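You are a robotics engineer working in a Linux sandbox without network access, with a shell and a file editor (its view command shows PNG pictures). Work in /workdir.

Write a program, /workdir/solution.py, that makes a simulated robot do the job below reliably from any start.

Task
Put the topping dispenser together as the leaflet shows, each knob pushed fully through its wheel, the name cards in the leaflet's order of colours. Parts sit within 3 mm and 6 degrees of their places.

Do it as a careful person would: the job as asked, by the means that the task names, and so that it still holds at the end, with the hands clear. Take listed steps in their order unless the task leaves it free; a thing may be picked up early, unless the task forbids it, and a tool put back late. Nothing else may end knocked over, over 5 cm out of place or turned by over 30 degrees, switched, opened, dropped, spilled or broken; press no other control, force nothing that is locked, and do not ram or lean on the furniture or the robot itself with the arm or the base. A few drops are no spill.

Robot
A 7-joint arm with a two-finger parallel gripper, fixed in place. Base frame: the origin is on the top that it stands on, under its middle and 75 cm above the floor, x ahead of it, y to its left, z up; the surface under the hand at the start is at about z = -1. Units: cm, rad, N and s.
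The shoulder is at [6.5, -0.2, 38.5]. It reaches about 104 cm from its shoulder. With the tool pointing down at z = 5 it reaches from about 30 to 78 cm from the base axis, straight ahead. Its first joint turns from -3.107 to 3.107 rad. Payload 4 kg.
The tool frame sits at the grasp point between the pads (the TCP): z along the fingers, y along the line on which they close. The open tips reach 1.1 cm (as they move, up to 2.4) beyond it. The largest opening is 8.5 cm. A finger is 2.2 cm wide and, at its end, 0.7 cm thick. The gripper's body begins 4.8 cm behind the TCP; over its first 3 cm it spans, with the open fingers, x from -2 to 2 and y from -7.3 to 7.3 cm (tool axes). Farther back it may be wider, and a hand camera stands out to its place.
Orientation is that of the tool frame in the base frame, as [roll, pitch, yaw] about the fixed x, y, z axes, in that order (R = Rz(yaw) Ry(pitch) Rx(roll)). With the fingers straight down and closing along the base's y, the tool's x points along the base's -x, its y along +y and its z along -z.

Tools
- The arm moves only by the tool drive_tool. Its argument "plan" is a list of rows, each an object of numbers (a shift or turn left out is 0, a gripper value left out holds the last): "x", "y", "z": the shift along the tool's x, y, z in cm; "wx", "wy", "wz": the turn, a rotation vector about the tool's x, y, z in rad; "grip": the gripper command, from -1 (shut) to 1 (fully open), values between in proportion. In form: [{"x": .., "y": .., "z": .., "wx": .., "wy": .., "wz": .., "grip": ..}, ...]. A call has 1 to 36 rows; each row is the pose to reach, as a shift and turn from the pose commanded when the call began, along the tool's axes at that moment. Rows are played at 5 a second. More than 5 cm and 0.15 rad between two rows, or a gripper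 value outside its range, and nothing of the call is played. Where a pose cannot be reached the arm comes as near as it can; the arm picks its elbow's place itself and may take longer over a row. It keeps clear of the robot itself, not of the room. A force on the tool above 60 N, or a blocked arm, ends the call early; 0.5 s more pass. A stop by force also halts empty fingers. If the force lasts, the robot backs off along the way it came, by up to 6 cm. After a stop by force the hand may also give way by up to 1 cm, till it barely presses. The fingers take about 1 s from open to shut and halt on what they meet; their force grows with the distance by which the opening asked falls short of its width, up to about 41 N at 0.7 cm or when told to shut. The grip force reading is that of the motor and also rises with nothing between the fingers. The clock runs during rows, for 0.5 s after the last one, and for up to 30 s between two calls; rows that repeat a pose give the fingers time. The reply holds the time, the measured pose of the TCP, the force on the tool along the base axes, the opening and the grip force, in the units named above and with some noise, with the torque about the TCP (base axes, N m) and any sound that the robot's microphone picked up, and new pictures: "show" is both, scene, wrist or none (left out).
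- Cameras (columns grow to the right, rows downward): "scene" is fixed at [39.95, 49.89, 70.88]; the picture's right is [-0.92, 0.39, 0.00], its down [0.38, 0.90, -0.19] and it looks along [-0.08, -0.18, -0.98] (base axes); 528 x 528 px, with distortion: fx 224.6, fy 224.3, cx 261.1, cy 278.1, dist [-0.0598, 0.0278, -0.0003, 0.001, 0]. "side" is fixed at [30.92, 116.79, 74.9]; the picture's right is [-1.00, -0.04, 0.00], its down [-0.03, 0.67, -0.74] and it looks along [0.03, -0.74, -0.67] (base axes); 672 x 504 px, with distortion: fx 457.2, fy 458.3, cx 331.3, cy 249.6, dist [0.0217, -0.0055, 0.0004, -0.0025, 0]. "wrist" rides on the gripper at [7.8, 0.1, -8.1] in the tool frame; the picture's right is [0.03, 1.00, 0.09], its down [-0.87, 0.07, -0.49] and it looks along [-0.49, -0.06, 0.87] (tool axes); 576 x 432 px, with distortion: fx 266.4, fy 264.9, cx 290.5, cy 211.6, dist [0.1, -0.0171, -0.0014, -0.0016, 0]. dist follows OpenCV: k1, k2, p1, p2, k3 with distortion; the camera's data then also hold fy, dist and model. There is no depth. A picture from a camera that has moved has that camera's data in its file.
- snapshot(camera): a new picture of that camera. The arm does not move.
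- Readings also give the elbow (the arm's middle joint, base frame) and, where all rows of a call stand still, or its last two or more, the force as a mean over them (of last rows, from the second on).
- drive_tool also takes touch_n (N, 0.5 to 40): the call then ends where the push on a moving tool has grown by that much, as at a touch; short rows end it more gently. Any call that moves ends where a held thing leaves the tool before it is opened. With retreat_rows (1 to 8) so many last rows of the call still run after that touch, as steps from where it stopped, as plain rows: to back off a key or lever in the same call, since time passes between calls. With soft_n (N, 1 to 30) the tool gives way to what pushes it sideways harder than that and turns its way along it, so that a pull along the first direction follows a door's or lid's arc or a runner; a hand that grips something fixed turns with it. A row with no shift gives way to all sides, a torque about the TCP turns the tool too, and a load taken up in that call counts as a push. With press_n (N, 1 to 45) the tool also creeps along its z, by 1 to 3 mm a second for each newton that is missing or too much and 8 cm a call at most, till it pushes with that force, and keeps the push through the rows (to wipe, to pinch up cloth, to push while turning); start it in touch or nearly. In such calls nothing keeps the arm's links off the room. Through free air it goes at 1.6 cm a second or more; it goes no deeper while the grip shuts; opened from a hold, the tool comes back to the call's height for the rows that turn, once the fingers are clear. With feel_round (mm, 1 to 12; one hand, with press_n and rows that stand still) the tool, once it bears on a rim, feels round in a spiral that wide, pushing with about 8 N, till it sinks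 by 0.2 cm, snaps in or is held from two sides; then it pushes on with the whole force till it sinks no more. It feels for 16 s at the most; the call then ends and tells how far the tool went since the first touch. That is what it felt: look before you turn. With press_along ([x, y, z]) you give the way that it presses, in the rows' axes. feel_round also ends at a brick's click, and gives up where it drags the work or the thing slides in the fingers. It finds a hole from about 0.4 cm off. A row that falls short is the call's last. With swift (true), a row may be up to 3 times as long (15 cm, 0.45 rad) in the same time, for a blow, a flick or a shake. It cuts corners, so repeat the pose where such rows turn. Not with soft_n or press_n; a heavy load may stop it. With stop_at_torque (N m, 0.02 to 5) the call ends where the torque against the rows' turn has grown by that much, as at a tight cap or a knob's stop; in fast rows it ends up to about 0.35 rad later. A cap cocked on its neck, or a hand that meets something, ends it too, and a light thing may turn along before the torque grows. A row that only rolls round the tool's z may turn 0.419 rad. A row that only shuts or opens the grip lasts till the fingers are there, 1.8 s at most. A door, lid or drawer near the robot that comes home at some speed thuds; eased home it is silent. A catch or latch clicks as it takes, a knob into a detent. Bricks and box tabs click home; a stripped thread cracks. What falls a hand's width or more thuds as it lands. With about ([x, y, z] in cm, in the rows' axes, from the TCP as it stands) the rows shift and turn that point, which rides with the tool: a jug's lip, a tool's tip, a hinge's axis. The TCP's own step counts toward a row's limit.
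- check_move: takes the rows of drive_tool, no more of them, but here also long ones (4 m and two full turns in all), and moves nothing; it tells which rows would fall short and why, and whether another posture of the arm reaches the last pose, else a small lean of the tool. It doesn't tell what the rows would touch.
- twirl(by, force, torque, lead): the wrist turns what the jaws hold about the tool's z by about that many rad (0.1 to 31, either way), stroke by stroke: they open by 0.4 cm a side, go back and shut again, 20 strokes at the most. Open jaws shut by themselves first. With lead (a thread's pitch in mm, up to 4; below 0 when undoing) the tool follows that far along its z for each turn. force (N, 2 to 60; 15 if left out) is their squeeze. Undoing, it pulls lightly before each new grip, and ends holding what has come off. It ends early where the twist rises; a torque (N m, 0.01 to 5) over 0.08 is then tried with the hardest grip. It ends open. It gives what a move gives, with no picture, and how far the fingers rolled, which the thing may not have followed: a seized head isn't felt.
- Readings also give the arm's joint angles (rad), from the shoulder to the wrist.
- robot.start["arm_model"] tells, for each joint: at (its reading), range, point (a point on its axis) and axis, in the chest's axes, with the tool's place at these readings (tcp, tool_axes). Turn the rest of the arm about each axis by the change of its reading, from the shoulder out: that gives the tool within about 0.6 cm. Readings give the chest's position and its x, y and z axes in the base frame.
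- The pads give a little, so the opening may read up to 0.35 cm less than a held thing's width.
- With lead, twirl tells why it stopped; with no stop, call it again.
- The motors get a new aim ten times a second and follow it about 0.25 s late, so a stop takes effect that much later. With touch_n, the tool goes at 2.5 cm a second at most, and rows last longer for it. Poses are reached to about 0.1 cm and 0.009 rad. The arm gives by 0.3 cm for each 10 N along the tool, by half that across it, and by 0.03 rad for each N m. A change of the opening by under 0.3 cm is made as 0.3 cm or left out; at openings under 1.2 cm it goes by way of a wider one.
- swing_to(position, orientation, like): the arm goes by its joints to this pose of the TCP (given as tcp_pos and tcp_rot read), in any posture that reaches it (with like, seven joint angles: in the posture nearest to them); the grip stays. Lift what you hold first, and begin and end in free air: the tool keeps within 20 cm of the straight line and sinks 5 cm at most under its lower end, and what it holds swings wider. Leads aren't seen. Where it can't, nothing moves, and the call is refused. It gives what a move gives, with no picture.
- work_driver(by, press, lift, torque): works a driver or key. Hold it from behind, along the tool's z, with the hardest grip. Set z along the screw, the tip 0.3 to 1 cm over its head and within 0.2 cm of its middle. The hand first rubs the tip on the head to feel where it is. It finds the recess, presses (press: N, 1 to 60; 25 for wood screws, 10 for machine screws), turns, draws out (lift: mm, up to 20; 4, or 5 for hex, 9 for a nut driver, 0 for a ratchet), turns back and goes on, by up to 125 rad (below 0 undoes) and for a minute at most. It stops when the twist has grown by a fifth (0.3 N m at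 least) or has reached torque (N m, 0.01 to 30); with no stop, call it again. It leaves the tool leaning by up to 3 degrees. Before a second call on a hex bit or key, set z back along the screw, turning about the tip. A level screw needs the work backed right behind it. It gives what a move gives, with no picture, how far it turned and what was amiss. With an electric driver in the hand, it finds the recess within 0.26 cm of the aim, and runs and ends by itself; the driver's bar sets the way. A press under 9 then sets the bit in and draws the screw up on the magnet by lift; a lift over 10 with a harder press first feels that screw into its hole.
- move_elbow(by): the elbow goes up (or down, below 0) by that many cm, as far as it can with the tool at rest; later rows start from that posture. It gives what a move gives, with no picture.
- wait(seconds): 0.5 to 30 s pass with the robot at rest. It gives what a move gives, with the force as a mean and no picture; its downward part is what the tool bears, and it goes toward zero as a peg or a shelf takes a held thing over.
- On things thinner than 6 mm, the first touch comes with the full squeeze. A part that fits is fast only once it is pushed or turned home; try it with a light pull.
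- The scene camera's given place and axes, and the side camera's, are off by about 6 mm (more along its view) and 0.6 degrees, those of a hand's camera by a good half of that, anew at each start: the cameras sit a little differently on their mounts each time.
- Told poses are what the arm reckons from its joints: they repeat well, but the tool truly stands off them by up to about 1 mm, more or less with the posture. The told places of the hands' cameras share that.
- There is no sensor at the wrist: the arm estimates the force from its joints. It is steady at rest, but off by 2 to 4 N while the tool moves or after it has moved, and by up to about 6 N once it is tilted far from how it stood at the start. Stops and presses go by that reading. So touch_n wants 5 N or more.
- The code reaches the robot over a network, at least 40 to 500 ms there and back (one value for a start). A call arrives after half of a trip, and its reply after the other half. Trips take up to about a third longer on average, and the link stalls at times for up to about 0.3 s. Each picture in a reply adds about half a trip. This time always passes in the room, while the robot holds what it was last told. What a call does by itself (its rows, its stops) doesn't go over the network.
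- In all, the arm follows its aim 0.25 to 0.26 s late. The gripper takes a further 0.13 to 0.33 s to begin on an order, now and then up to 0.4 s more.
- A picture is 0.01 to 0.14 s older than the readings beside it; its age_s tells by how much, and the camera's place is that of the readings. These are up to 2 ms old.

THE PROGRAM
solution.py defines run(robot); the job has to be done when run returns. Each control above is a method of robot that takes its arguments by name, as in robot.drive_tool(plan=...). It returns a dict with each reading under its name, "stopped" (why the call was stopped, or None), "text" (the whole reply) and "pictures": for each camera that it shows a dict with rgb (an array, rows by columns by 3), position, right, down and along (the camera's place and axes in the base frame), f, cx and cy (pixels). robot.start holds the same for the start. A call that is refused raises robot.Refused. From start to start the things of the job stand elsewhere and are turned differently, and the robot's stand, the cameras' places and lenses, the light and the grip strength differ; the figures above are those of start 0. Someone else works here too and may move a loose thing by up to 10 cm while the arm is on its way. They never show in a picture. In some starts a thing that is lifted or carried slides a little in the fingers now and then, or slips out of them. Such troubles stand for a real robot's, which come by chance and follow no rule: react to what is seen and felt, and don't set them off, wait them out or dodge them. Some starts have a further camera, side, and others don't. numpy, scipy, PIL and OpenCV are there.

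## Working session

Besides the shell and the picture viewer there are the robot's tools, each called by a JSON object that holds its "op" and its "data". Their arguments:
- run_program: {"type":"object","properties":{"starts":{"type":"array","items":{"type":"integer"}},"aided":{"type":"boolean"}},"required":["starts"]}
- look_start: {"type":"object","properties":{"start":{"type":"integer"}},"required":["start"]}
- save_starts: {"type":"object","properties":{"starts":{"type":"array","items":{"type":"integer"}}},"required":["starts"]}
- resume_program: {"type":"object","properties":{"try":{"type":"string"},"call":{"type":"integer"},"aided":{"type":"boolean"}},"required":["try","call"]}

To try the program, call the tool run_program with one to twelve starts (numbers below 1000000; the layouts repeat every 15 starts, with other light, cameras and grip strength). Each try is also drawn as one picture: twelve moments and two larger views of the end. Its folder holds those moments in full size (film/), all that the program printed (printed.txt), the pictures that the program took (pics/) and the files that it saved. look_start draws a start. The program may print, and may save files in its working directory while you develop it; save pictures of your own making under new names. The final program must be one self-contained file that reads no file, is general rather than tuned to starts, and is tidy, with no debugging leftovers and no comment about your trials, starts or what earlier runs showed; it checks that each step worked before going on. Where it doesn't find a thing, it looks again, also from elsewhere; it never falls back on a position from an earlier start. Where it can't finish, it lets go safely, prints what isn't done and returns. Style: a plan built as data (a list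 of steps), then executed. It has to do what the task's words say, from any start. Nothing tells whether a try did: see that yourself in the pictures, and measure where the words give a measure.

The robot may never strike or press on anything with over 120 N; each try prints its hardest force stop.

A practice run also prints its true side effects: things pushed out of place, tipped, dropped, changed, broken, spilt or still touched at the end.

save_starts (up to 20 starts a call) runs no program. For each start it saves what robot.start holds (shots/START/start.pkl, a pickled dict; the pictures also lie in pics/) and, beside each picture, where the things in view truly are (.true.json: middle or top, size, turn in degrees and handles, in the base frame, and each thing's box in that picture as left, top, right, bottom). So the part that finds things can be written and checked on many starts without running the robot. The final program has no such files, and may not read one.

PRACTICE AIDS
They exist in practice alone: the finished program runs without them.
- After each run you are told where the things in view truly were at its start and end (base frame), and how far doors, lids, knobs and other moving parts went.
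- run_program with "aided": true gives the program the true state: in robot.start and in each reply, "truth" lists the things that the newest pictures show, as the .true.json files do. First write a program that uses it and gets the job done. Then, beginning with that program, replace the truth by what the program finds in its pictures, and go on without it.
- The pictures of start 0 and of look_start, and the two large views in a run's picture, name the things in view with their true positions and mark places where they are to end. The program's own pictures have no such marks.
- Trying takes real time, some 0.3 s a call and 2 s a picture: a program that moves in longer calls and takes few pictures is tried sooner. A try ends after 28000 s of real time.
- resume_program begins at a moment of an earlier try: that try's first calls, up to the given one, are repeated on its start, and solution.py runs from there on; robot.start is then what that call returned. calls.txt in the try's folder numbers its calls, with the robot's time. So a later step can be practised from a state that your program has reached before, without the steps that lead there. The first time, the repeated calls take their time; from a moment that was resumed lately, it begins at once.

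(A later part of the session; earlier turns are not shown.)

```bash
cd /workdir; cat src/d_view.py src/e_arm.py src/f_kinds.py
```

```text
# ----------------------------------------------------------------------------------------------
# Pictures, and finding shapes in them
# ----------------------------------------------------------------------------------------------

class Camera:
    """A camera's error of mounting: its true pose is its told pose times pose."""

    def __init__(self):
        self.pose = np.eye(4)


class Body:
    """A shape at a pose, which is given in the frame of what it rides on, else in the base frame."""

    def __init__(self, shape, pose, on=None):
        self.shape, self.pose, self.on = shape, pose, on

    @property
    def place(self):
        return self.pose if self.on is None else self.on.place @ self.pose

    def ride(self, carrier):
        """Stays where it is, but from now on moves with a carrier, or with none."""
        self.pose, self.on = self.place if carrier is None else inverse(carrier.place) @ self.place, carrier


def told_pose(picture):
    return frame(picture["position"], orthonormal(np.array([picture["right"], picture["down"], picture["along"]]).T))


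class View:
    def __init__(self, picture, camera, riders=()):
        self.told, self.camera, self.riders = told_pose(picture), camera, list(riders)
        self.focal = np.array([picture["f"], picture.get("fy", picture["f"])])
        self.centre = np.array([picture["cx"], picture["cy"]])
        self.dist = np.array(picture.get("dist", np.zeros(5)), float)
        self.rgb = np.ascontiguousarray(picture["rgb"], np.uint8)
        self.size = np.array(self.rgb.shape[1::-1])

    @property
    def pose(self):
        return self.told @ self.camera.pose

    def levelled(self):
        """The picture, scaled so that the commonest bright greenish colour becomes the table's."""
        colours = cv2.blur(self.rgb, (5, 5))[::6, ::6].reshape(-1, 3) + 1.0
        logs = np.log(colours)
        features = np.c_[logs[:, 1] / 0.2, (logs[:, 1] - logs[:, 0]) / 0.03, (logs[:, 1] - logs[:, 2]) / 0.03]
        weights = np.clip(logs[:, 1] - logs[:, 0], 1e-3, 0.1) * colours[:, 1] ** 2
        nearness = np.exp(-0.5 * cdist(features[::13], features, "sqeuclidean")) * weights
        likeliest = nearness[nearness.sum(1).argmax()]
        return cv2.GaussianBlur(self.rgb * np.float32(TABLE * likeliest.sum() / (likeliest @ colours)), (0, 0), 0.8)

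    def pixels(self, local):
        """Where points given in the camera's frame show; far outside if they don't."""
        depth = np.maximum(local[..., 2], 1e-3)
        x, y = local[..., 0] / depth, local[..., 1] / depth
        r2 = x * x + y * y
        k1, k2, p1, p2, k3 = self.dist
        gain = 1 + r2 * (k1 + r2 * (k2 + r2 * k3))
        bent = np.stack([x * gain + 2 * p1 * x * y + p2 * (r2 + 2 * x * x),
                         y * gain + p1 * (r2 + 2 * y * y) + 2 * p2 * x * y], -1)
        return np.where((r2 < 2.6)[..., None], bent * self.focal + self.centre, -1000.0)

    def project(self, points):
        return self.pixels(apply(inverse(self.pose), points))

    def shows(self, pixels, margin=3):
        return ((pixels >= margin) & (pixels < self.size - 1 - margin)).all(-1)

    def trace(self, rays, bodies):
        """The range, expected colour and finish of what lies along rays (base frame)."""
        eye = self.pose[:3, 3]
        ranges, veils, colours = np.full(len(rays), 1e3), np.full(len(rays), 1e3), np.tile(TABLE, (len(rays), 1))
        finishes = np.full(len(rays), NOTHING)
        for body in bodies:
            pose, shape = body.place, body.shape
            towards = apply(pose, shape.middle) - eye
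            near = np.flatnonzero(towards @ towards - np.maximum(rays @ towards, 0) ** 2 < shape.radius ** 2)
            if len(near):
                reach, piece, plane, veil = shape.cast(apply(inverse(pose), eye), rays[near] @ pose[:3, :3])
                first = reach < ranges[near]
                light = 0.55 + 0.45 * np.clip(plane[first, :3] @ pose[2, :3], 0, 1)
                light[plane[first] @ (*shape.middle, 1) > 1] *= shape.gloom
                hit, piece = near[first], piece[first]
                ranges[hit], finishes[hit] = reach[first], shape.finishes[piece]
                colours[hit] = shape.colours[piece] * light[:, None]
                veils[near] = np.minimum(veils[near], veil)
        tinted = veils < ranges
        colours[tinted] = 0.4 * colours[tinted] + 0.6 * TINT
        return ranges, colours, np.where(tinted & (finishes == NOTHING), CLEAR, finishes)

    def share_seen(self, points, bodies=()):
        """The share of some points that are in the picture and not hidden."""
        sight = points - self.pose[:3, 3]
        ranges = self.trace(unit(sight), [*bodies, *self.riders])[0]
        return np.mean(self.shows(self.project(points)) & (ranges > np.linalg.norm(sight, axis=1) - 1))

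    def expect(self, points, bodies):
        """The colour and finish that should show in line with a grid of points."""
        _, colours, finishes = self.trace(unit(points.reshape(-1, 3) - self.pose[:3, 3]), bodies)
        return colours.reshape(points.shape).astype(np.float32), finishes.reshape(points.shape[:-1])


def sample(image, pixels):
    pixels = pixels.astype(np.float32)
    return cv2.remap(image, pixels[..., 0], pixels[..., 1], cv2.INTER_LINEAR, borderMode=cv2.BORDER_REPLICATE)


def hue(colours):
    return colours - colours.mean(-1, keepdims=True)


def vivid(colours):
    """Colours with their hue stressed, since shade changes it less than brightness."""
    return colours + 1.5 * hue(colours)


def matches(view, body, yaws, slide, others, ground):
    """Turns a body about the vertical and slides it by up to slide cm; returns the best (score, pose) pairs.

    ground: the bodies on which it lies, if not on the table.
    """
    cell = max(0.28, body.shape.radius / 24)
    rim, room = round(1.0 / cell), math.ceil(slide / cell)
    ticks = np.arange(-room - rim - int(body.shape.radius / cell), room + rim + int(body.shape.radius / cell) + 1) * cell
    middle = apply(body.place, body.shape.middle)
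    points = middle + np.stack([*np.meshgrid(ticks, ticks), np.zeros((len(ticks),) * 2)], -1)
    pixels = view.project(points)
    known, finishes = view.expect(points, list(others) + view.riders)
    seen = vivid(sample(view.levelled, pixels) - known)
    seen[(finishes == VAGUE) | ~view.shows(pixels)] = 0
    seen += np.random.default_rng(0).normal(0, 0.03, seen.shape).astype(np.float32)
    best, best_yaw = np.zeros((2 * room + 1,) * 2, np.float32), np.zeros((2 * room + 1,) * 2)
    inner = points[room:-room, room:-room]
    background = view.expect(inner, ground)[0]
    for yaw in yaws:
        trial = Body(body.shape, frame(middle) @ turn(Z, yaw) @ moved(body.place, -middle))
        colours = view.expect(inner, [trial, *ground])[0] - background
        if not colours.any():
            continue
        mask = cv2.dilate(np.uint8(colours.any(2)), np.ones((2 * rim + 1,) * 2, np.uint8))
        left, top, width, height = cv2.boundingRect(mask)
        cut = np.s_[top:top + height, left:left + width]
        score = cv2.matchTemplate(seen[top:top + height + 2 * room, left:left + width + 2 * room],
                                  vivid(cv2.GaussianBlur(colours, (0, 0), 0.7))[cut], cv2.TM_CCOEFF_NORMED,
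                                  mask=mask[cut])
        best_yaw[score > best] = yaw
        best = np.fmax(best, score)
    peaks = np.argwhere((best == cv2.dilate(best, np.ones((9, 9), np.uint8))) & (best > 0.3))
    return [(float(best[row, column]), frame(middle + ((column - room) * cell, (row - room) * cell, 0))
             @ turn(Z, best_yaw[row, column]) @ moved(body.place, -middle)) for row, column in peaks]


class Outline:
    """The edge points of a body that a view should show, with the colour step expected at each."""

    def __init__(self, view, body, others, most=400):
        self.view, self.body = view, body
        self.points, self.tangents = body.shape.points, body.shape.tangents
        local, pixels, normals = self.locate()
        inside = np.flatnonzero(view.shows(pixels))
        local, normals = local[inside], normals[inside]
        across = np.c_[normals, np.zeros(len(local))] * local[:, 2:] * 0.6 / view.focal[0]
        rays = unit(np.vstack([local + across, local - across])) @ view.pose[:3, :3].T
        scene = [body] + [other for other in [*others, *view.riders] if other is not body]
        ranges, colours, finishes = (np.stack(np.split(part, 2)) for part in view.trace(rays, scene))
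        step = colours[0] - colours[1]
        contrast, shiny = np.linalg.norm(vivid(step), axis=1), (finishes == SHINY).any(0)
        behind, vague = ranges - 0.988 * np.linalg.norm(local, axis=1), finishes == VAGUE
        keep = np.flatnonzero((behind > np.where(vague, 3, -0.05)).all(0) & (contrast > np.where(shiny, 0.1, 0.2)))
        if len(keep) > most:
            keep = keep[np.linspace(0, len(keep) - 1, most).astype(int)]
        self.points, self.tangents, self.found = (rows[inside[keep]] for rows in (self.points, self.tangents, pixels))
        # An edge between strong colours is told by hue alone; one on metal or glass may step either way.
        coloured = np.linalg.norm(hue(step), axis=1) > 0.13
        glassy = (finishes.min(0, initial=VAGUE) == NOTHING) & (finishes.max(0, initial=NOTHING) == CLEAR)
        self.step = np.where(coloured[:, None], 1.5 * unit(hue(step)), unit(step))[keep]
        self.either_way = ((shiny & (contrast < 0.7) | glassy | vague.any(0)) & ~coloured)[keep]

    def locate(self):
        to_camera = inverse(self.view.pose) @ self.body.place
        local = apply(to_camera, self.points)
        pixels = self.view.pixels(local)
        along = unit(self.view.pixels(local + 0.01 * self.tangents @ to_camera[:3, :3].T) - pixels)
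        return local, pixels, along[:, ::-1] * (1, -1)

    def profiles(self, reach):
        """The colours across each point, every half pixel, and how well they step as expected."""
        _, pixels, normals = self.locate()
        spots = pixels[:, None] + np.arange(-reach - 3, reach + 3.01, 0.5)[:, None] * normals[:, None]
        colours = sum(sample(self.view.rgb, spots + slide * normals[:, None, ::-1] * (1, -1)).astype(np.float32)
                      for slide in (-1, 0, 1)) / 3
        slope = cv2.filter2D(colours, -1, np.array([[-1, -3, -3, 0, 3, 3, 1]]) / 12.0)[:, 5:-5]
        slope = np.where(self.either_way[:, None], np.linalg.norm(slope, axis=2) - 1.5,
                         np.einsum("nkc,nc->nk", slope, self.step))
        before, here, after = slope[:, :-2], slope[:, 1:-1], slope[:, 2:]
        return colours, np.where((here > before) & (here >= after) & (here > 3), here, 0)

    def search(self, reach):
        """Finds for each point the likeliest step within reach (pixels); sets found and strength."""
        _, pixels, normals = self.locate()
        colours, steps = self.profiles(reach)
        rows, offsets = np.arange(len(pixels)), np.arange(-reach, reach + 0.01, 0.5)
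        best = (np.sqrt(steps) * np.exp(-0.5 * (offsets / (0.7 * reach)) ** 2)).argmax(1)
        self.strength = np.minimum(steps[rows, best] / 12, 1)
        # A lens blurs light itself, so the middle of a step is taken from the squares of the values.
        rises = np.diff(colours[rows[:, None], best[:, None] + np.arange(13)] ** 2, axis=1)
        rises = np.maximum(np.einsum("nkc,nc->nk", rises, unit(rises[:, 3:-3].sum(1))), 1e-6)
        ticks, middle = np.arange(-2.75, 3, 0.5), np.zeros(len(rows))
        for _ in range(4):
            weights = rises * np.exp(-0.5 * ((ticks - middle[:, None]) / 1.2) ** 2)
            middle = weights @ ticks / weights.sum(1)
        self.found = pixels + np.where(self.strength > 0, offsets[best] + middle, 0)[:, None] * normals

    def residuals(self):
        """Misses in pixels, and their derivatives by the body's pose and by the camera's."""
        local, pixels, normals = self.locate()
        flat = local[:, :2] / local[:, 2:]
        gain = self.view.focal[0] / local[:, 2:] * (1 + 2 * self.view.dist[0] * (flat ** 2).sum(1, keepdims=True))
        by_local = gain * np.c_[normals, -(normals * flat).sum(1)]
        by_point = by_local @ (inverse(self.view.pose) @ self.body.place)[:3, :3]
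        return (((self.found - pixels) * normals).sum(1), np.c_[by_point, np.cross(self.points, by_point)],
                -np.c_[by_local, np.cross(local, by_local)])

    def agreement(self):
        """How many points lie on an edge of the picture."""
        self.search(2)
        return float((np.minimum(2 * self.strength, 1) * (np.abs(self.residuals()[0]) < 1.2)).sum())


class Belief:
    """Where a body or camera is thought to be, and by how much it may be off, along and about some frame's axes."""

    def __init__(self, thing, cm, degrees, about=None):
        self.thing, self.pose = thing, thing.pose
        spread = np.r_[np.broadcast_to(cm, 3), np.broadcast_to(degrees, 3) * DEG]
        self.root = (np.eye(6) if about is None else adjoint(inverse(about) @ thing.pose)) / spread[:, None]


DRAWS = np.vstack([np.zeros(6), np.random.default_rng(0).normal(size=(1500, 6))])


def seek(views, belief, others, reach=14):
    """Moves a body to the best of many poses drawn from a belief. Returns the share of edge points that it suits."""
    body, rates, merits = belief.thing, [np.zeros((0, 6))], [np.zeros((0, 4 * reach + 1))]
    for outline in (Outline(view, body, others, 300 // len(views)) for view in views):
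        if len(outline.points):
            rates.append(outline.residuals()[1])
            merits.append(np.sqrt(np.minimum(outline.profiles(reach)[1] / 12, 1)))
    spread, best = np.linalg.inv(belief.root), np.zeros(6)
    rates, merits = np.float32(2 * np.vstack(rates) @ spread), np.pad(np.vstack(merits), ((0, 0), (6, 6)))
    for scale, count, slack in ((1.0, 1500, 5), (0.3, 500, 3), (0.1, 200, 3)):
        table = np.float32(np.max([np.roll(merits, k, 1) * (1 - (k / (slack + 1)) ** 2) for k in range(-slack, slack + 1)], 0))
        draws = best + scale * DRAWS[:count]
        columns = np.clip(rates @ np.float32(draws.T) + (2 * reach + 6.5), 0, table.shape[1] - 1).astype(np.int32)
        shares = np.take_along_axis(table, columns, 1).sum(0) / (len(table) + 10)
        best = draws[(shares - 0.004 * (draws ** 2).sum(1)).argmax()]
    body.pose = nudged(body.pose, spread @ best)
    return shares.max()


def fit(sightings, beliefs, others=(), reaches=(3, 2.5, 2)):
    """Moves the things of the beliefs till the bodies' edges meet those in the views.

    sightings: pairs of a view and a body. Returns the share of edge points that agree.
    """
    slots = {id(belief.thing): slice(6 * k, 6 * k + 6) for k, belief in enumerate(beliefs)}
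    outlines = []
    for stage, reach in enumerate(reaches):
        if stage in (0, len(reaches) - 2):
            outlines = [Outline(view, body, others) for view, body in sightings]
< truncated lines 275-340 >
...th.atan2(down, ahead)) / 0.35, 0, 1)
    upper = line @ rotation(Z * straightness * clamp(math.atan2(aside, down), -0.5, 0.5)) @ rotation(-Y * rise)
    wrist = rotation(-Y * elbow) @ upper.T @ pose[:3, :3] * (-1, -1, 1)
    return np.r_[ball_angles(upper, math.atan2(out[1], out[0])), elbow, ball_angles(wrist, 0)] * (1, 1, -1, 1, -1, 1, -1)


def ball_angles(axes, near):
    """The turns about z, y and z that make up a rotation, with the first of them nearest to an angle."""
    first = near + wrapped(math.atan2(axes[1, 2], axes[0, 2]) - near, math.pi)
    rest = rotation(-Z * first) @ axes
    return first, math.atan2(rest[0, 2], rest[2, 2]), math.atan2(rest[1, 0], rest[1, 1])


def forearm_pose(joints):
    base, lift, twist, elbow = joints[:4]
    return frame(SHOULDER) @ turn(Z, base) @ turn(Y, lift) @ turn(Z, -twist) @ shift(z=UPPER_ARM) @ turn(Y, elbow)


def pose_for(joints):
    roll, bend, spin = joints[4:]
    return (forearm_pose(joints) @ shift(z=FOREARM) @ turn(Z, -roll) @ turn(Y, bend) @ turn(Z, math.pi - spin)
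            @ shift(z=WRIST_TO_TCP))


def strain(joints):
    """How near a posture is to the ends of the joints' ranges; infinite beyond them."""
    base, lift, twist, elbow, roll, bend, spin = joints
    if not (abs(base) < 2.7 and abs(twist) < 1.1 and 0.25 < elbow < 2.49 and abs(roll) < (1.5 if bend > 0.2 else 0.4)
            and bend < 1.97 and abs(spin) < 2.93 and UPPER_ARM * math.sin(lift) + FOREARM * math.sin(lift + elbow) > 14):
        return math.inf
    return (max(abs(spin) - 2.4, 0) * 2 + max(0.5 - elbow, 0) * 2 + max(elbow - 2.35, 0) * 4
            + max(bend - 1.75, 0) * 3 + abs(twist))


def steps_between(pose, goal, longest):
    """Poses along the straight way to a goal, no further apart than a row may be."""
    step = difference(pose, goal)
    count = math.ceil(max(np.linalg.norm(step[:3]) / longest, np.linalg.norm(step[3:]) / 0.14, 1))
    return [nudged(pose, step * (k + 1) / count) for k in range(count)]


def nearest_on(way, pose):
    """The pose on a way that is nearest to a pose."""
    weights, feet = np.array([1, 1, 1, 100, 100, 100]), []
    for start, end in zip(way, way[1:]):
        step = difference(start, end)
        share = difference(start, pose) @ (weights * step) / (step @ (weights * step) + 1e-9)
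        feet.append(nudged(start, clamp(share, 0, 1) * step))
    return min(feet, key=lambda foot: difference(foot, pose) ** 2 @ weights, default=pose)


def sweep(start, joints, goal, count=None):
    """Pairs of a pose and its joint angles along the way to a goal on which all joints move evenly."""
    change, error = joints_for(goal) - joints, difference(pose_for(joints), start)
    count = count or math.ceil(np.abs(change) @ (14, 14, 10, 10, 6, 6, 3) + 0.01)
    return [(nudged(pose_for(joints + share * change), (1 - share) * error), joints + share * change)
            for share in np.linspace(0, 1, count + 1)[1:]]


class Arm:
    def __init__(self, robot):
        self.robot, self.grip, self.holding = robot, 1.0, False
        self.note(robot.start)

    def note(self, reply, way=()):
        """Takes in a reply. The aim is the pose last commanded: the way's end, or where on it the tool stopped."""
        self.pose = frame(reply["tcp_pos"], Rotation.from_euler("xyz", reply["tcp_rot"]).as_matrix())
        self.opening, self.joints = reply["gripper_width"], np.array(reply["joint angles"])
        self.stopped, self.reply = reply["stopped"], reply
        self.aim = self.pose if not way else nearest_on(way, self.pose) if self.stopped else way[-1]
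        if "out of reach" in reply["text"] or apart(self.aim, self.pose)[0] > 1.5:
            self.aim = self.pose
        if self.holding and self.opening < (self.grip + 1) / 2 * FULL_OPENING + 0.1:
            self.holding = False
            raise Trouble("it slipped out of the fingers")

    def sync(self):
        """In free air the tool is at its aim: corrects an aim that was misjudged at a stop."""
        if apart(self.aim, self.pose)[0] > 0.12:
            self.aim = self.pose

    def follow(self, way, longest=4.5, rest=0, **options):
        """Drives through the poses of a way and rests for some rows. False if it was stopped."""
        poses = [self.aim]
        for goal in way:
            poses += steps_between(poses[-1], goal, longest)
        poses = poses[1:] + poses[-1:] * rest
        while poses:
            rows = [difference(self.aim, pose) for pose in poses[:36]]
            rows = list(itertools.takewhile(lambda row: np.linalg.norm(row[3:]) < 2.9, rows))
            plan = [dict(zip(("x", "y", "z", "wx", "wy", "wz"), map(float, row)), grip=self.grip) for row in rows]
            try:
                self.note(self.robot.drive_tool(plan=plan, **options), [self.aim, *poses[:len(rows)]])
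            except self.robot.Refused as refusal:
                raise Trouble(f"a move was refused ({refusal})") from refusal
            (cm, rad), poses = apart(self.pose, poses[len(rows) - 1]), poses[len(rows):]
            if self.stopped or cm > 1.5 or rad > 0.1:
                return False
            poses = steps_between(self.aim, poses[0], longest) + poses[1:] if poses else []
        return True

    def set_opening(self, cm):
        self.grip, self.holding = float(clamp(2 * cm / FULL_OPENING - 1, -1, 1)), False
        self.note(self.robot.drive_tool(plan=[dict(grip=self.grip)] * 2), [self.aim] * 2)

    def close_on(self, width, squeeze):
        self.set_opening(width - squeeze)
        self.holding = max(width - squeeze, width - 0.6, 0) + 0.1 < self.opening < width + 0.3

    def swing(self, goal):
        """Goes to a pose with all joints moving evenly. False if it was stopped."""
        count = math.ceil(abs(joints_for(goal)[0] - self.joints[0]) / 1.2 + 0.01)
        for pose, joints in sweep(self.pose, self.joints, goal, count):
            try:
                reply = self.robot.swing_to(position=pose[:3, 3].tolist(), like=joints.tolist(),
                                            orientation=Rotation.from_matrix(pose[:3, :3]).as_euler("xyz").tolist())
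                self.note(reply, [pose])
            except self.robot.Refused:
                self.follow([between for between, _ in sweep(self.pose, self.joints, pose)])
            if self.stopped or apart(self.pose, pose)[0] > 1.5:
                return False
        return True

# ----------------------------------------------------------------------------------------------
# How each kind of thing lies, is taken and goes in
# ----------------------------------------------------------------------------------------------

@dataclass(eq=False)
class Grasp:
    pose: np.ndarray  # of the tool, in the thing's frame
    width: float  # on which the fingers close
    opening: float  # with which they come
    cost: float  # above 0 for a grasp that serves only to lay the thing down another way


def pinches(contact, across, width, opening, depth, leans, copies=(np.eye(4),), cost=0.0):
    """Grasps that close along across on a contact, which then lies depth behind the fingertips.

    The fingers point down, leaned about the line on which they close by each of the leans (degrees).
    """
    grasps = []
    for lean, side, copy in itertools.product(leans, (1, -1), copies):
        along = rotation(across * lean * DEG) @ -Z
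        pose = frame(contact - (tip_reach(width) - depth) * along, np.c_[np.cross(side * across, along), side * across, along])
        grasps.append(Grasp(copy @ pose, width, opening, cost))
    return grasps


def pokes(contact, leans):
    """Tool poses at which the edge of the shut fingertips, leading along y, touches a contact."""
    edge = np.array([1.1, 0, tip_reach(0) - 0.45])
    return [frame(contact) @ turn(X, lean * DEG) @ turn(Z, math.pi / 2) @ POINTING_DOWN @ frame(-edge) @ side
            for lean in leans for side in turns(Z, 2)]


def lying(shape, *attitudes):
    """Each attitude, raised so that the shape rests on z = 0."""
    return [moved(attitude, -Z * apply(attitude, shape.corners)[:, 2].min()) for attitude in attitudes]


def both(first, second):
    return [a @ b for a in first for b in second]


@dataclass(eq=False)
class Kind:
    name: str
    shape: Shape
    hull: Shape  # what others keep clear of
    yaws: range  # degrees at which a search tries it
    rests: list = field(default_factory=lambda: [np.eye(4)])  # how it can lie on the table; the usual way first
    sign: Shape = None  # what a search looks for, if not all of it
    lookalikes: list = field(default_factory=lambda: [np.eye(4)])  # turns that a search doesn't tell apart
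    twins: list = field(default_factory=lambda: [np.eye(4)])  # turns that leave it as it is
    glances: int = 2  # in how many views a search tries each spot
    wobble: float = 0.3  # degrees by which it may lie off level
    margin: float = 0.4
    grasps: list = ()
    squeeze: float = 1.0  # cm by which the opening asked falls short of its width
    count: int = 3
    host: "Kind" = None
    seat: tuple = (0, 0, 0)  # its place in the host's frame
    way_in: tuple = (0, 0, 0)  # from where it is let go to where it is just free of the host
    short: tuple = (0, 0, 0)  # from its place to where it is let go; the rest is a push
    play: float = 0.1  # its room to each side as it goes in
    standoff: float = 0.5  # the least distance from the host at which it doesn't hide it
    twist: float = 0.0  # by how much it is turned to and fro about its y axis as it goes in
    pushes: list = ()  # tool poses at which the shut fingers touch it for that push


def nearest_twin(kind, pose, goal):
    return min(kind.twins, key=lambda twin: apart(pose @ twin, goal)[1])


def make_kinds():
    quarter, half = math.pi / 2, math.pi
    every_lean, upright = range(-180, 180, 15), np.eye(4)
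    stand = Kind("stand", stand_shape(), Shape([box(17, 4.6, (0, STAND_TOP)), box(17, (-7.2, 0), (6.2, RAIL_TOP)),
                                                box(17, (-7.2, 0), (0, 0.4))]), range(0, 360, 8),
                 lookalikes=[shift(k * PITCH) for k in (0, -1, 1)], margin=0.15, count=1)
    tray = Kind("tray", tray_shape(), tray_shape(), range(0, 360, 10), margin=0.0,
                lookalikes=[upright, shift(y=-11.2) @ turn(Z, half)], count=1)
    leaflet = Kind("leaflet", leaflet_shape(), Shape([prism([(0, 0), (15, 26.3), (20, 26.3), (20, 0)], 0, 20.7)], 2),
                   range(0, 360, 8), sign=leaflet_shape((0, 20.7), (0, 9.5)), glances=3, margin=1.0, count=1)

    catcher = Kind("crumb catcher", catcher_shape(), Shape([box(14.85, 5.6, (0, 1.6))]), range(0, 180, 6),
                   twins=turns(Z, 2), grasps=pinches(-5.45 * Y + 1.15 * Z, Y, 0.3, 2.4, 0.6, [0, -20, 20], turns(Z, 2)),
                   count=1, host=stand, seat=(0, -2.55, STAND_FLOOR), short=(0, -4.5, 0.2), way_in=(0, -5.7, 0),
                   pushes=pokes((0, -5.6, 0.7), [10, 17]))

    shape = chute_shape()
    walls = mirrored([box((2.5, 2.8), 2.8, (SPIGOT, CHUTE_TOP))], X) + mirrored([box(2.5, (2, 2.8), (SPIGOT, 6.3)),
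                                                                               box(2.5, (2.5, 2.8), (6.3, CHUTE_TOP))], Y)
    chute = Kind("chute", shape, Shape(walls + [box(2.1, 1.6, (0, SPIGOT))]), range(0, 360, 15),
                 lying(shape, upright, turn(X, quarter), turn(X, half)), lookalikes=turns(Z, 4)[:2], twins=turns(Z, 2),
                 grasps=pinches(4.5 * Z, X, 5.6, 7.2, 1.2, every_lean, turns(Z, 4)[:2]),
                 host=stand, seat=(0, 0, STAND_TOP - SPIGOT), way_in=(0, 0, SPIGOT))

    shape = wheel_shape()
    wheel = Kind("wheel", shape, Shape([prism(polygon(2.3, 6), 1, 1.85), box(0.8, 2.4, 0.8)]), range(0, 180, 20),
                 lying(shape, upright, turn(X, quarter)), lookalikes=turns(Z, 12)[:6],
                 twins=both(turns(Z, 2), turns(Y, 6)),
                 grasps=pinches(1.95 * Z, X, 2.45, 4.0, 0.65, range(-30, 31, 10), turns(Y, 6))
                 + pinches(0 * Z, Y, 4.8, 6.4, 0.9, every_lean, cost=0.5)
                 + pinches(0 * Z, X, 4.6, 6.2, 0.9, every_lean, turns(Y, 3), cost=1.0),
                 host=chute, seat=(0, 0, AXLE_HEIGHT), way_in=(0, 0, 3.6))

    shape = knob_shape()
    knob = Kind("knob", shape, Shape([prism(polygon(1.7, 8), 1, (-4.35, -2.4)), box(0.5, (-2.4, KNOB_TIP), 0.5)]),
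                range(0, 360, 12), lying(shape, turn(X, -11 * DEG), upright, turn(X, quarter)), twins=turns(Y, 6),
                lookalikes=[shift(y=KNOB_HEAD) @ turn(Z, k * 14 * DEG) @ shift(y=-KNOB_HEAD) for k in range(-3, 4)],
                wobble=2.5, margin=0.2,
                grasps=pinches(KNOB_HEAD * Y + 1.3 * Z, Y, 1.95, 3.1, 0.5, [0], turns(Y, 36))
                + pinches(KNOB_HEAD * Y, X, 3.3, 4.9, 0.5, range(-45, 46, 15), turns(Y, 12), cost=1.0),
                host=chute, seat=(0, -2.8 - KNOB_SHOULDER, AXLE_HEIGHT), way_in=(0, -5.7, 0), twist=22 * DEG)

    shape = hopper_shape()
    hopper = Kind("hopper", shape, Shape([box(3.25, 3.25, (0, 2)), box(4.3, 4.3, (2, HOPPER_TOP))]), range(0, 360, 15),
                  lying(shape, upright, turn(X, quarter), turn(X, half)), twins=turns(Z, 4), glances=3, margin=0.3,
                  grasps=pinches(-4.15 * Y + 10 * Z, Y, 0.3, 2.6, 1.5, range(-50, 51, 10), turns(Z, 4))
                  + pinches(0.5 * Z, X, 6.5, 8.0, 0.4, range(135, 226, 15), turns(Z, 4)[:2], cost=1.0),
                  host=chute, seat=(0, 0, CHUTE_TOP - COLLAR_DEPTH), way_in=(0, 0, COLLAR_DEPTH), standoff=3.0)

    shape = lid_shape()
    lid = Kind("lid", shape, Shape([box(4.4, 4.4, (0, 1.3)), box(1.2, 1.2, (1.3, 3.3))]), range(0, 360, 15),
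               lying(shape, upright, turn(X, half - 24 * DEG)), twins=turns(Z, 4),
               grasps=pinches(2.7 * Z, X, 2.4, 4.4, 0.85, range(-56, 57, 8), turns(Z, 36)[:18]),
               host=hopper, seat=(0, 0, HOPPER_TOP - LIP), way_in=(0, 0, LIP))

    cards = {}
    for colour, rgb in CARD_COLOURS.items():
        shape = card_shape(rgb)
        cards[colour] = Kind(colour + " card", shape, card_shape(rgb), range(0, 360, 12),
                             lying(shape, upright, turn(X, quarter)), twins=turns(Z, 2), margin=0.1,
                             grasps=pinches(2.75 * Z, X, 5.6, 6.4, 0.7, range(-60, 61, 5)), squeeze=0.3, count=1,
                             host=stand, seat=(0, SLOT_Y, RAIL_TOP - 1.2), way_in=(0, 0, 1.2), play=0.07)
    return stand, tray, leaflet, catcher, chute, wheel, knob, hopper, lid, cards


STAND, TRAY, LEAFLET, CATCHER, CHUTE, WHEEL, KNOB, HOPPER, LID, CARDS = make_kinds()
STACK, BAYS = (CHUTE, WHEEL, KNOB, HOPPER, LID), (-1, 0, 1)
ROBOT_PIECES = [prism(polygon(11, 12), 2, (-2, 7)), box((-10, 12.5), (-12.5, 21.7), (7, 11)),
                prism(polygon(5.2, 8) + SHOULDER[:2], 2, (11, 33)), prism(polygon(3.5, 8) + (-4.5, 17.2), 2, (11, 90))]
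ROBOT = Kind("robot", Shape([Piece(piece.corners, finish=VAGUE) for piece in ROBOT_PIECES]), Shape(ROBOT_PIECES, 2),
             range(0), margin=0.8)
```

```bash
cd /workdir; sed -n 272,310p src/d_view.py; sed -n 1,32p src/e_arm.py; cat src/g_bench.py src/h_hand.py
```

```text
    for stage, reach in enumerate(reaches):
        if stage in (0, len(reaches) - 2):
            outlines = [Outline(view, body, others) for view, body in sightings]
            outlines = [outline for outline in outlines if len(outline.points)]
        for outline in outlines:
            outline.search(reach)
        for _ in range(2):
            normal, pull = np.zeros((6 * len(beliefs),) * 2), np.zeros(6 * len(beliefs))
            for belief in beliefs:
                slot, information = slots[id(belief.thing)], belief.root.T @ belief.root
                normal[slot, slot] += information
                pull[slot] += information @ difference(belief.thing.pose, belief.pose)
            for outline in outlines:
                miss, by_body, by_camera = outline.residuals()
                jacobian = np.zeros((len(miss), len(pull)))
                by_carrier = by_body @ adjoint(inverse(outline.body.pose))
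                for thing, part in ((outline.body, by_body), (outline.body.on, by_carrier),
                                    (outline.view.camera, by_camera)):
                    if id(thing) in slots:
                        jacobian[:, slots[id(thing)]] = part
                weight = 0.3 * outline.strength / (1 + (miss / (0.35 * reach)) ** 2)
                normal += jacobian.T @ (jacobian * weight[:, None])
                pull += jacobian.T @ (miss * weight)
            step = np.linalg.solve(normal, pull)
            for belief in beliefs:
                belief.thing.pose = nudged(belief.thing.pose, step[slots[id(belief.thing)]])
    return sum(outline.agreement() for outline in outlines) / (sum(len(outline.points) for outline in outlines) + 10)


def refit(views, belief, others, reach=14):
    """Seeks a body and fits it. Returns the share of edge points that agree."""
    seek(views, belief, others, reach)
    return fit([(view, belief.thing) for view in views], [belief], others)


def ranked(outcomes):
    """Entries that begin with a score, the best first."""
    return sorted(outcomes, key=lambda outcome: -outcome[0])

# ----------------------------------------------------------------------------------------------
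# The arm
# ----------------------------------------------------------------------------------------------

SHOULDER = np.array([6.0, 0.0, 38.5])
UPPER_ARM, FOREARM, WRIST_TO_TCP = 42.1, 31.4, 30.95
FULL_OPENING = 8.5
POINTING_DOWN = turn(X, math.pi)


class Trouble(Exception):
    """Something didn't go as planned."""


def clamp(value, low, high):
    return max(low, min(value, high))


def joints_for(pose):
    """The joint angles for a tool pose, whatever their ranges.

    The elbow is up, but where the wrist is nearly straight it leans sideways with the tool.
    """
    out = pose[:3, 3] - WRIST_TO_TCP * pose[:3, 2] - SHOULDER
    stretch = np.linalg.norm(out)
    elbow = math.acos(clamp((stretch ** 2 - UPPER_ARM ** 2 - FOREARM ** 2) / (2 * UPPER_ARM * FOREARM), -1, 1))
    rise = math.atan2(FOREARM * math.sin(elbow), UPPER_ARM + FOREARM * math.cos(elbow))
    line = rotation(Z * math.atan2(out[1], out[0])) @ rotation(Y * math.acos(out[2] / stretch))
    down, aside, ahead = pose[:3, 2] @ line
    straightness = clamp((0.55 + elbow - rise - math.atan2(down, ahead)) / 0.35, 0, 1)
    upper = line @ rotation(Z * straightness * clamp(math.atan2(aside, down), -0.5, 0.5)) @ rotation(-Y * rise)

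# ----------------------------------------------------------------------------------------------
# What is known to be on the table
# ----------------------------------------------------------------------------------------------

class Part(Body):
    def __init__(self, kind, pose):
        super().__init__(kind.shape, pose)
        self.kind, self.bay = kind, None

    @property
    def middle(self):
        return apply(self.place, self.kind.hull.middle)

    @property
    def corners(self):
        return apply(self.place, self.kind.hull.corners)


class Room:
    """The hulls that the hand and what it holds have to keep clear of."""

    def __init__(self, parts, floor):
        self.floor, self.hulls = floor, [part.kind.hull for part in parts]
        self.inverses = [inverse(part.place) for part in parts]
        self.margins = [part.kind.margin if part.on is None or part.kind in (HOPPER, LID) else 0.0 for part in parts]
        self.middles = np.array([apply(part.place, part.kind.hull.middle) for part in parts])
        self.radii = np.array([hull.radius for hull in self.hulls]) + self.margins
        self.tall = [k for k, part in enumerate(parts) if part.kind is not ROBOT and part.corners[:, 2].max() > 15]

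    def gap(self, pose, shape, most=2.0):
        """The least room round a shape at a pose, up to most."""
        most = min((shape.corners @ pose[2, :3]).min() + pose[2, 3] - self.floor, most)
        for k in np.flatnonzero(shape.distance(apply(inverse(pose), self.middles)) - self.radii < most):
            most = self.hulls[k].gap(shape, self.inverses[k] @ pose, most + self.margins[k]) - self.margins[k]
        return most

    def hand_gap(self, pose, opening, most=2.0):
        """The least room round the hand and the forearm, up to most."""
        forearm = apply(forearm_pose(joints_for(pose)), np.outer(np.linspace(0, FOREARM, 9), Z))
        for k in self.tall:
            most = min(self.hulls[k].distance(apply(self.inverses[k], forearm)).min() - 6, most)
        return self.gap(pose, hand_shape(round(opening, 1)), most)


@dataclass
class Region:
    """Where a search looks: in squares round some spots."""
    spots: np.ndarray
    slide: float  # half the side of a square
    rests: list = None  # how the thing lies there, if not as it usually does on the table
    ground: list = ()
    slacks: tuple = ((0.1, 0),)  # pairs of how far its height may be off and by how many degrees it may lean


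def squares(pose, x, y, slide, **more):
    """The region that covers a stretch of the table, given in the frame of a pose."""
    ticks = 2 * slide * np.arange(-8, 9)
    spots = pose[:3, 3] + np.array(list(itertools.product(ticks, ticks, [0])))
    low, high = np.transpose([span(x), span(y)]) + [[-0.7 * slide], [0.7 * slide]]
    local = apply(inverse(pose), spots)[:, :2]
    return Region(spots[((local > low) & (local < high)).all(1)], slide, **more)


class Bench:
    """The things on the table, as the pictures have shown them."""

    SURE = 0.45

    def __init__(self):
        self.parts, self.stand, self.table = [Part(ROBOT, np.eye(4))], None, -1.0
        self.headroom = 0.0  # kept over the table for things that haven't been found yet
        self.spots = []  # where things have lain, so that one can be laid down there

    def add(self, part, bay=None):
        """Takes note of a part: loose, or fitted in a bay, with its frame turned as its seat's."""
        self.parts.append(part)
        if bay is not None:
            part.pose = part.pose @ nearest_twin(part.kind, part.place, self.seat(part.kind, bay))
            part.ride(self.stand)
            part.bay = bay

    def built_up(self):
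        """The bench as it will be when the lids are on."""
        later = copy.copy(self)
        later.parts = [part for part in self.parts if part.kind not in STACK]
        for kind, bay in itertools.product(STACK, BAYS):
            later.add(Part(kind, later.seat(kind, bay)), bay)
        return later

    def of(self, kind):
        return [part for part in self.parts if part.kind is kind]

    def loose(self, kind):
        return [part for part in self.of(kind) if part.on is None]

    def missing(self, kind):
        return kind.count - len(self.of(kind))

    def fitted(self, kind, bay):
        return next((part for part in self.of(kind) if part.bay == bay), None)

    def host(self, kind, bay):
        return self.stand if kind.host is STAND else self.fitted(kind.host, bay)

    def seat(self, kind, bay):
        """Where a part of a kind belongs in a bay."""
        return self.host(kind, bay).place @ shift(bay * PITCH if kind.host is STAND else 0) @ frame(kind.seat)

    def off_seat(self, part):
        return difference(self.seat(part.kind, part.bay), part.place)

    def reseat(self, part, off=(0,) * 6):
        """Takes a fitted part to be off its seat by a shift and turn."""
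        part.pose = inverse(self.stand.pose) @ nudged(self.seat(part.kind, part.bay), off)

    def snug(self, part):
        """Brings the pose of a part that sits in its place within the play that it has there."""
        play = np.r_[0.11, 0.11, 0.03, np.array([0.25, 0.25, 2]) * DEG]
        self.reseat(part, np.clip(self.off_seat(part), -play, play))

    def room(self, *leave_out):
        return Room([part for part in self.parts if part not in leave_out], self.table + self.headroom)

    def clutter_height(self, poses):
        """The top of the tallest loose part that someone may have moved under some tool poses."""
        way = np.array(poses)[:, :2, 3]
        return max([self.table + self.headroom] + [part.corners[:, 2].max() for part in self.parts if part.kind.host
                                                   and part.on is None and cdist(way, part.corners[:, :2]).min() < 16])

    def level(self):
        """Sets the stand level, and takes the table's height from it."""
        self.stand.pose = frame(self.stand.pose[:3, 3]) @ turn(Z, heading(self.stand.pose))
        self.table = self.stand.pose[2, 3]

    def tiles(self, x, y, size):
        """The middles of squares that cover a stretch of the table, given in the stand's frame."""
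        ticks = [np.linspace(low + size / 2, high - size / 2, math.ceil((high - low) / size)) for low, high in (x, y)]
        return apply(self.stand.pose, [(a, b, 0) for k, a in enumerate(ticks[0]) for b in ticks[1][::(-1) ** k]])

    def best_views(self, views, middle, radius, count):
        """The views that show a patch nearest, steepest and least hidden."""
        def badness(view):
            sight = view.pose[:3, 3] - middle
            return np.linalg.norm(sight) / min(unit(sight)[2], 0.9) ** 3 * (6 - 5 * view.share_seen(patch, screens))

        patch = middle + np.c_[np.vstack([polygon(radius, 10), polygon(radius / 2, 5)]), np.zeros(15)]
        screens = [part for part in self.parts if part.kind in (ROBOT, STAND, LEAFLET)]
        return sorted((view for view in views if view.shows(view.project(middle))), key=badness)[:count]

    def settle(self, part, views, height=0.1, lookalikes=(np.eye(4),), wobble=0.0):
        """Fits a loose part to some views, starting from each of some turns. Returns how well it agrees."""
        def belief(cm, degrees):
            return Belief(part, (cm, cm, height), (wobble, wobble, degrees), frame(part.middle))

        wobble = max(wobble, part.kind.wobble)
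        start, guesses, outcomes = part.pose, [], [(0.0, part.pose)]
        for lookalike in lookalikes:
            part.pose = start @ lookalike
            guesses.append((seek(views, belief(0.5, min(30 / part.shape.radius, 10)), self.parts), part.pose))
        for share, part.pose in ranked(guesses)[:2]:
            if share > 0.35:
                seek(views, belief(0.25, 15 / part.shape.radius), self.parts, 8)
                outcomes.append((fit([(view, part) for view in views], [belief(0.5, 5)], self.parts), part.pose))
        agreement, part.pose = ranked(outcomes)[0]
        return agreement

    def overlaps(self, part):
        return any(np.linalg.norm(other.middle - part.middle) < 2.2
                   or other.kind.hull.distance(apply(inverse(other.place), [part.middle]))[0] < 0
                   for other in self.parts if other is not part and other.kind is not TRAY)

    def search(self, kind, views, region, count=1):
        """Looks for things of a kind in a region, and adds up to count of them."""
        sign, slide, candidates = kind.sign or kind.shape, region.slide, []
        for spot, rest in itertools.product(region.spots, region.rests or kind.rests[:1]):
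            body = Body(sign, moved(rest, (*(spot - apply(rest, sign.middle))[:2], self.table)))
            for view in self.best_views(views, apply(body.pose, sign.middle), 0.7 * (slide + sign.radius), kind.glances):
                candidates += matches(view, body, distinct_yaws(kind, rest), slide, self.parts, region.ground)
        distinct, found, added = [], [], []
        for likeness, pose in ranked(candidates):
            if len(distinct) < 100 and not self.overlaps(Part(kind, pose)) and \
                    all(cm > 0.7 or rad > 0.2 for cm, rad in (apart(pose, other) for _, other in distinct)):
                distinct.append((likeness, pose))
        for tried, (likeness, pose) in enumerate(distinct, 1):
            nearest = self.best_views(views, apply(pose, sign.middle), sign.radius, 3) or views[:1]
            closer = matches(nearest[0], Body(sign, pose), np.arange(-1, 2) * kind.yaws.step * DEG, max(slide / 4, 1.5),
                             self.parts, region.ground)
            likeness, pose = ranked(closer or [(likeness, pose)])[0]
            for height, wobble in region.slacks:
                part = Part(kind, pose)
                agreement = self.settle(part, nearest, height, kind.lookalikes, wobble) - 0.06 * bool(wobble)
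                found.append((agreement ** 2 * likeness, agreement, part))
            need = 0.48 if tried == len(distinct) else 0.6 if tried >= 5 + 4 * count else 1
            for _, agreement, part in ranked(found):
                if agreement > need and not self.overlaps(part) and part not in added:
                    part.merit = agreement, tried
                    added.append(part)
                    self.parts.append(part)
                    if len(added) == count:
                        return added
        return added


def distinct_yaws(kind, rest):
    """The kind's yaws, without those at which it would look as at an earlier one."""
    repeats = [rotation_vector((rest @ twin @ inverse(rest))[:3, :3]) for twin in kind.twins]
    period = min([abs(w[2]) for w in repeats if abs(w[2]) > 0.1 and math.hypot(*w[:2]) < 0.01] + [2 * math.pi])
    return [yaw * DEG for yaw in kind.yaws if yaw * DEG < period - 0.01]

# ----------------------------------------------------------------------------------------------
# The hand: where it may go, and what its camera sees
# ----------------------------------------------------------------------------------------------

SIGHT = rotation(-15 * DEG * Y) @ Z  # between the fingertips and the top of the picture, in the tool frame
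LEANS = [np.eye(4)] + [turn(rotation(Z * way * DEG) @ X, lean * DEG)
                       for lean in (15, 30, 45) for way in range(0, 360, 45)]
ATTITUDES = both(turns(Z, 16), [POINTING_DOWN @ lean for lean in LEANS])


def within_reach(pose):
    """The pose, drawn in or pushed out as far as the arm needs."""
    out = pose[:3, 3] - WRIST_TO_TCP * pose[:3, 2] - SHOULDER
    radius = math.hypot(*out[:2])
    least, most = (math.sqrt(max(stretch ** 2 - out[2] ** 2, 16.0 ** 2)) for stretch in (27.0, 72.0))
    return moved(pose, out * (1, 1, 0) * (clamp(radius, least, most) / radius - 1))


class Hand:
    ROOMY = 1.5

    def __init__(self, robot, bench):
        self.arm, self.bench, self.camera = Arm(robot), bench, Camera()
        self.mount = inverse(self.arm.pose) @ told_pose(robot.start["pictures"]["wrist"])
        self.held = None

    def gap(self, pose, room):
        """The room round the hand and what it holds."""
        gap = room.hand_gap(pose, self.arm.opening)
        return gap if self.held is None else room.gap(pose @ self.held.pose, self.held.kind.hull, gap)

    def lowest(self, pose):
        """The height of the lowest point of the hand and what it holds."""
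        corners = [hand_shape(round(self.arm.opening, 1)).corners]
        if self.held is not None:
            corners.append(apply(self.held.pose, self.held.kind.hull.corners))
        return apply(pose, np.vstack(corners))[:, 2].min()

    def open_ways(self, pose, offsets, room):
        """The poses at some offsets that a straight way leads to, the roomy ways first."""
        for need in np.unique(np.minimum(self.gap(pose, room), (self.ROOMY, 0.4)))[::-1] - 0.2:
            for end in (within_reach(moved(pose, offset)) for offset in offsets):
                if strain(joints_for(end)) < math.inf and all(self.gap(between, room) > need
                                                              for between in steps_between(pose, end, 2)):
                    yield end

    def exits(self, pose, height, room, count):
        """Up to count poses at a height that are reached upwards, backwards, or slanting."""
        if pose[2, 3] > height - 1:
            return [pose]
        ways = np.vstack([Z, 0.3 * Z - pose[:3, 2], np.c_[polygon(0.45, 8), np.ones(8)]])
        return list(itertools.islice(self.open_ways(pose, ways / ways[:, 2:] * (height - pose[2, 3]), room), count))

    def corners(self, start, goal, room):
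        """The two corners of the lowest clear way between two poses that leads up, across and down; or None."""
        now = self.arm.joints
        for height in (0, 8, 13, 18, 24, 30, 36, 44):
            for up, down in itertools.product(*(self.exits(pose, height, room, 1 + 2 * (height > 40)) for pose in (start, goal))):
                across = [pose for pose, _ in sweep(up, now if up is start else now + wrapped(joints_for(up) - now), down)]
                short = len(across) < 3
                need = min([self.ROOMY] + [self.gap(pose, room) for pose in (start, goal) if short]) - 0.2
                if (short or min(map(self.lowest, across)) > self.bench.clutter_height(across) + 0.7) and \
                        all(self.gap(pose, room) > need for pose in across):
                    return up, down
        return None

    def route(self, goal):
        """The next corner and the last of a clear way to a pose. Under an overhang it leads aside first."""
        room = self.bench.room()
        corners = self.corners(self.arm.pose, goal, room)
        if corners:
            return corners
        for aside in self.open_ways(self.arm.pose, np.c_[polygon(4.5, 8), np.zeros(8)], room):
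            if self.corners(aside, goal, room):
                return aside, None
        raise Trouble("there is no clear way for the hand")

    def go(self, goal, before_descent=None):
        arm = self.arm
        up, down = self.route(goal)
        while up is not arm.pose and arm.follow([up]):
            up, down = self.route(goal)
        arrived = up is arm.pose and arm.swing(down)
        if arrived and down is not goal:
            if before_descent:
                before_descent()
            arrived = arm.follow([goal], 3, 1)
        if not arrived:
            raise Trouble(f"the arm didn't get there ({arm.stopped or 'out of reach'})")

    def look(self):
        picture = self.arm.robot.snapshot(camera="wrist")["pictures"]["wrist"]
        riders = [Body(finger_shape(round(self.arm.opening, 1)), told_pose(picture) @ inverse(self.mount))]
        if self.held is not None:
            self.held.on = riders[0]
            riders.append(self.held)
        return View(picture, self.camera, riders)

    def look_at(self, target, distance, dislike):
        """Looks at a point from the free pose that is least disliked."""
        room, now, options = self.bench.room(), self.arm.joints, []
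        for attitude in ATTITUDES:
            pose = moved(attitude, target - attitude[:3, :3] @ (self.mount[:3, 3] + distance * SIGHT))
            joints = joints_for(pose)
            if strain(joints) < math.inf:
                options.append((dislike(pose) + 0.3 * strain(joints) + 0.1 * np.abs(joints - now).max(), pose))
        for _, pose in sorted(options, key=lambda option: option[0]):
            if self.gap(pose, room) > self.ROOMY:
                self.go(pose)
                return self.look()
        raise Trouble("the camera can't be brought into place")


def along(direction):
    """Dislikes poses by how far their line of sight is from a direction."""
    return lambda pose: np.linalg.norm(pose[:3, :3] @ SIGHT - unit(np.array(direction, float)))


def unlike(earlier, direction=(0, 0, 0)):
    """Dislikes poses by how like they are to one of some earlier ones, and by how far they look off a direction."""
    def contrast(pose, other):
        change = pose - other
        return np.linalg.norm(change[2, :3]) + 0.5 * np.linalg.norm(change[:2, 0]) + np.linalg.norm(change[:2, 2])

    return lambda pose: 3 * along(direction)(pose) - min((contrast(pose, other) for other in earlier), default=0)
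```

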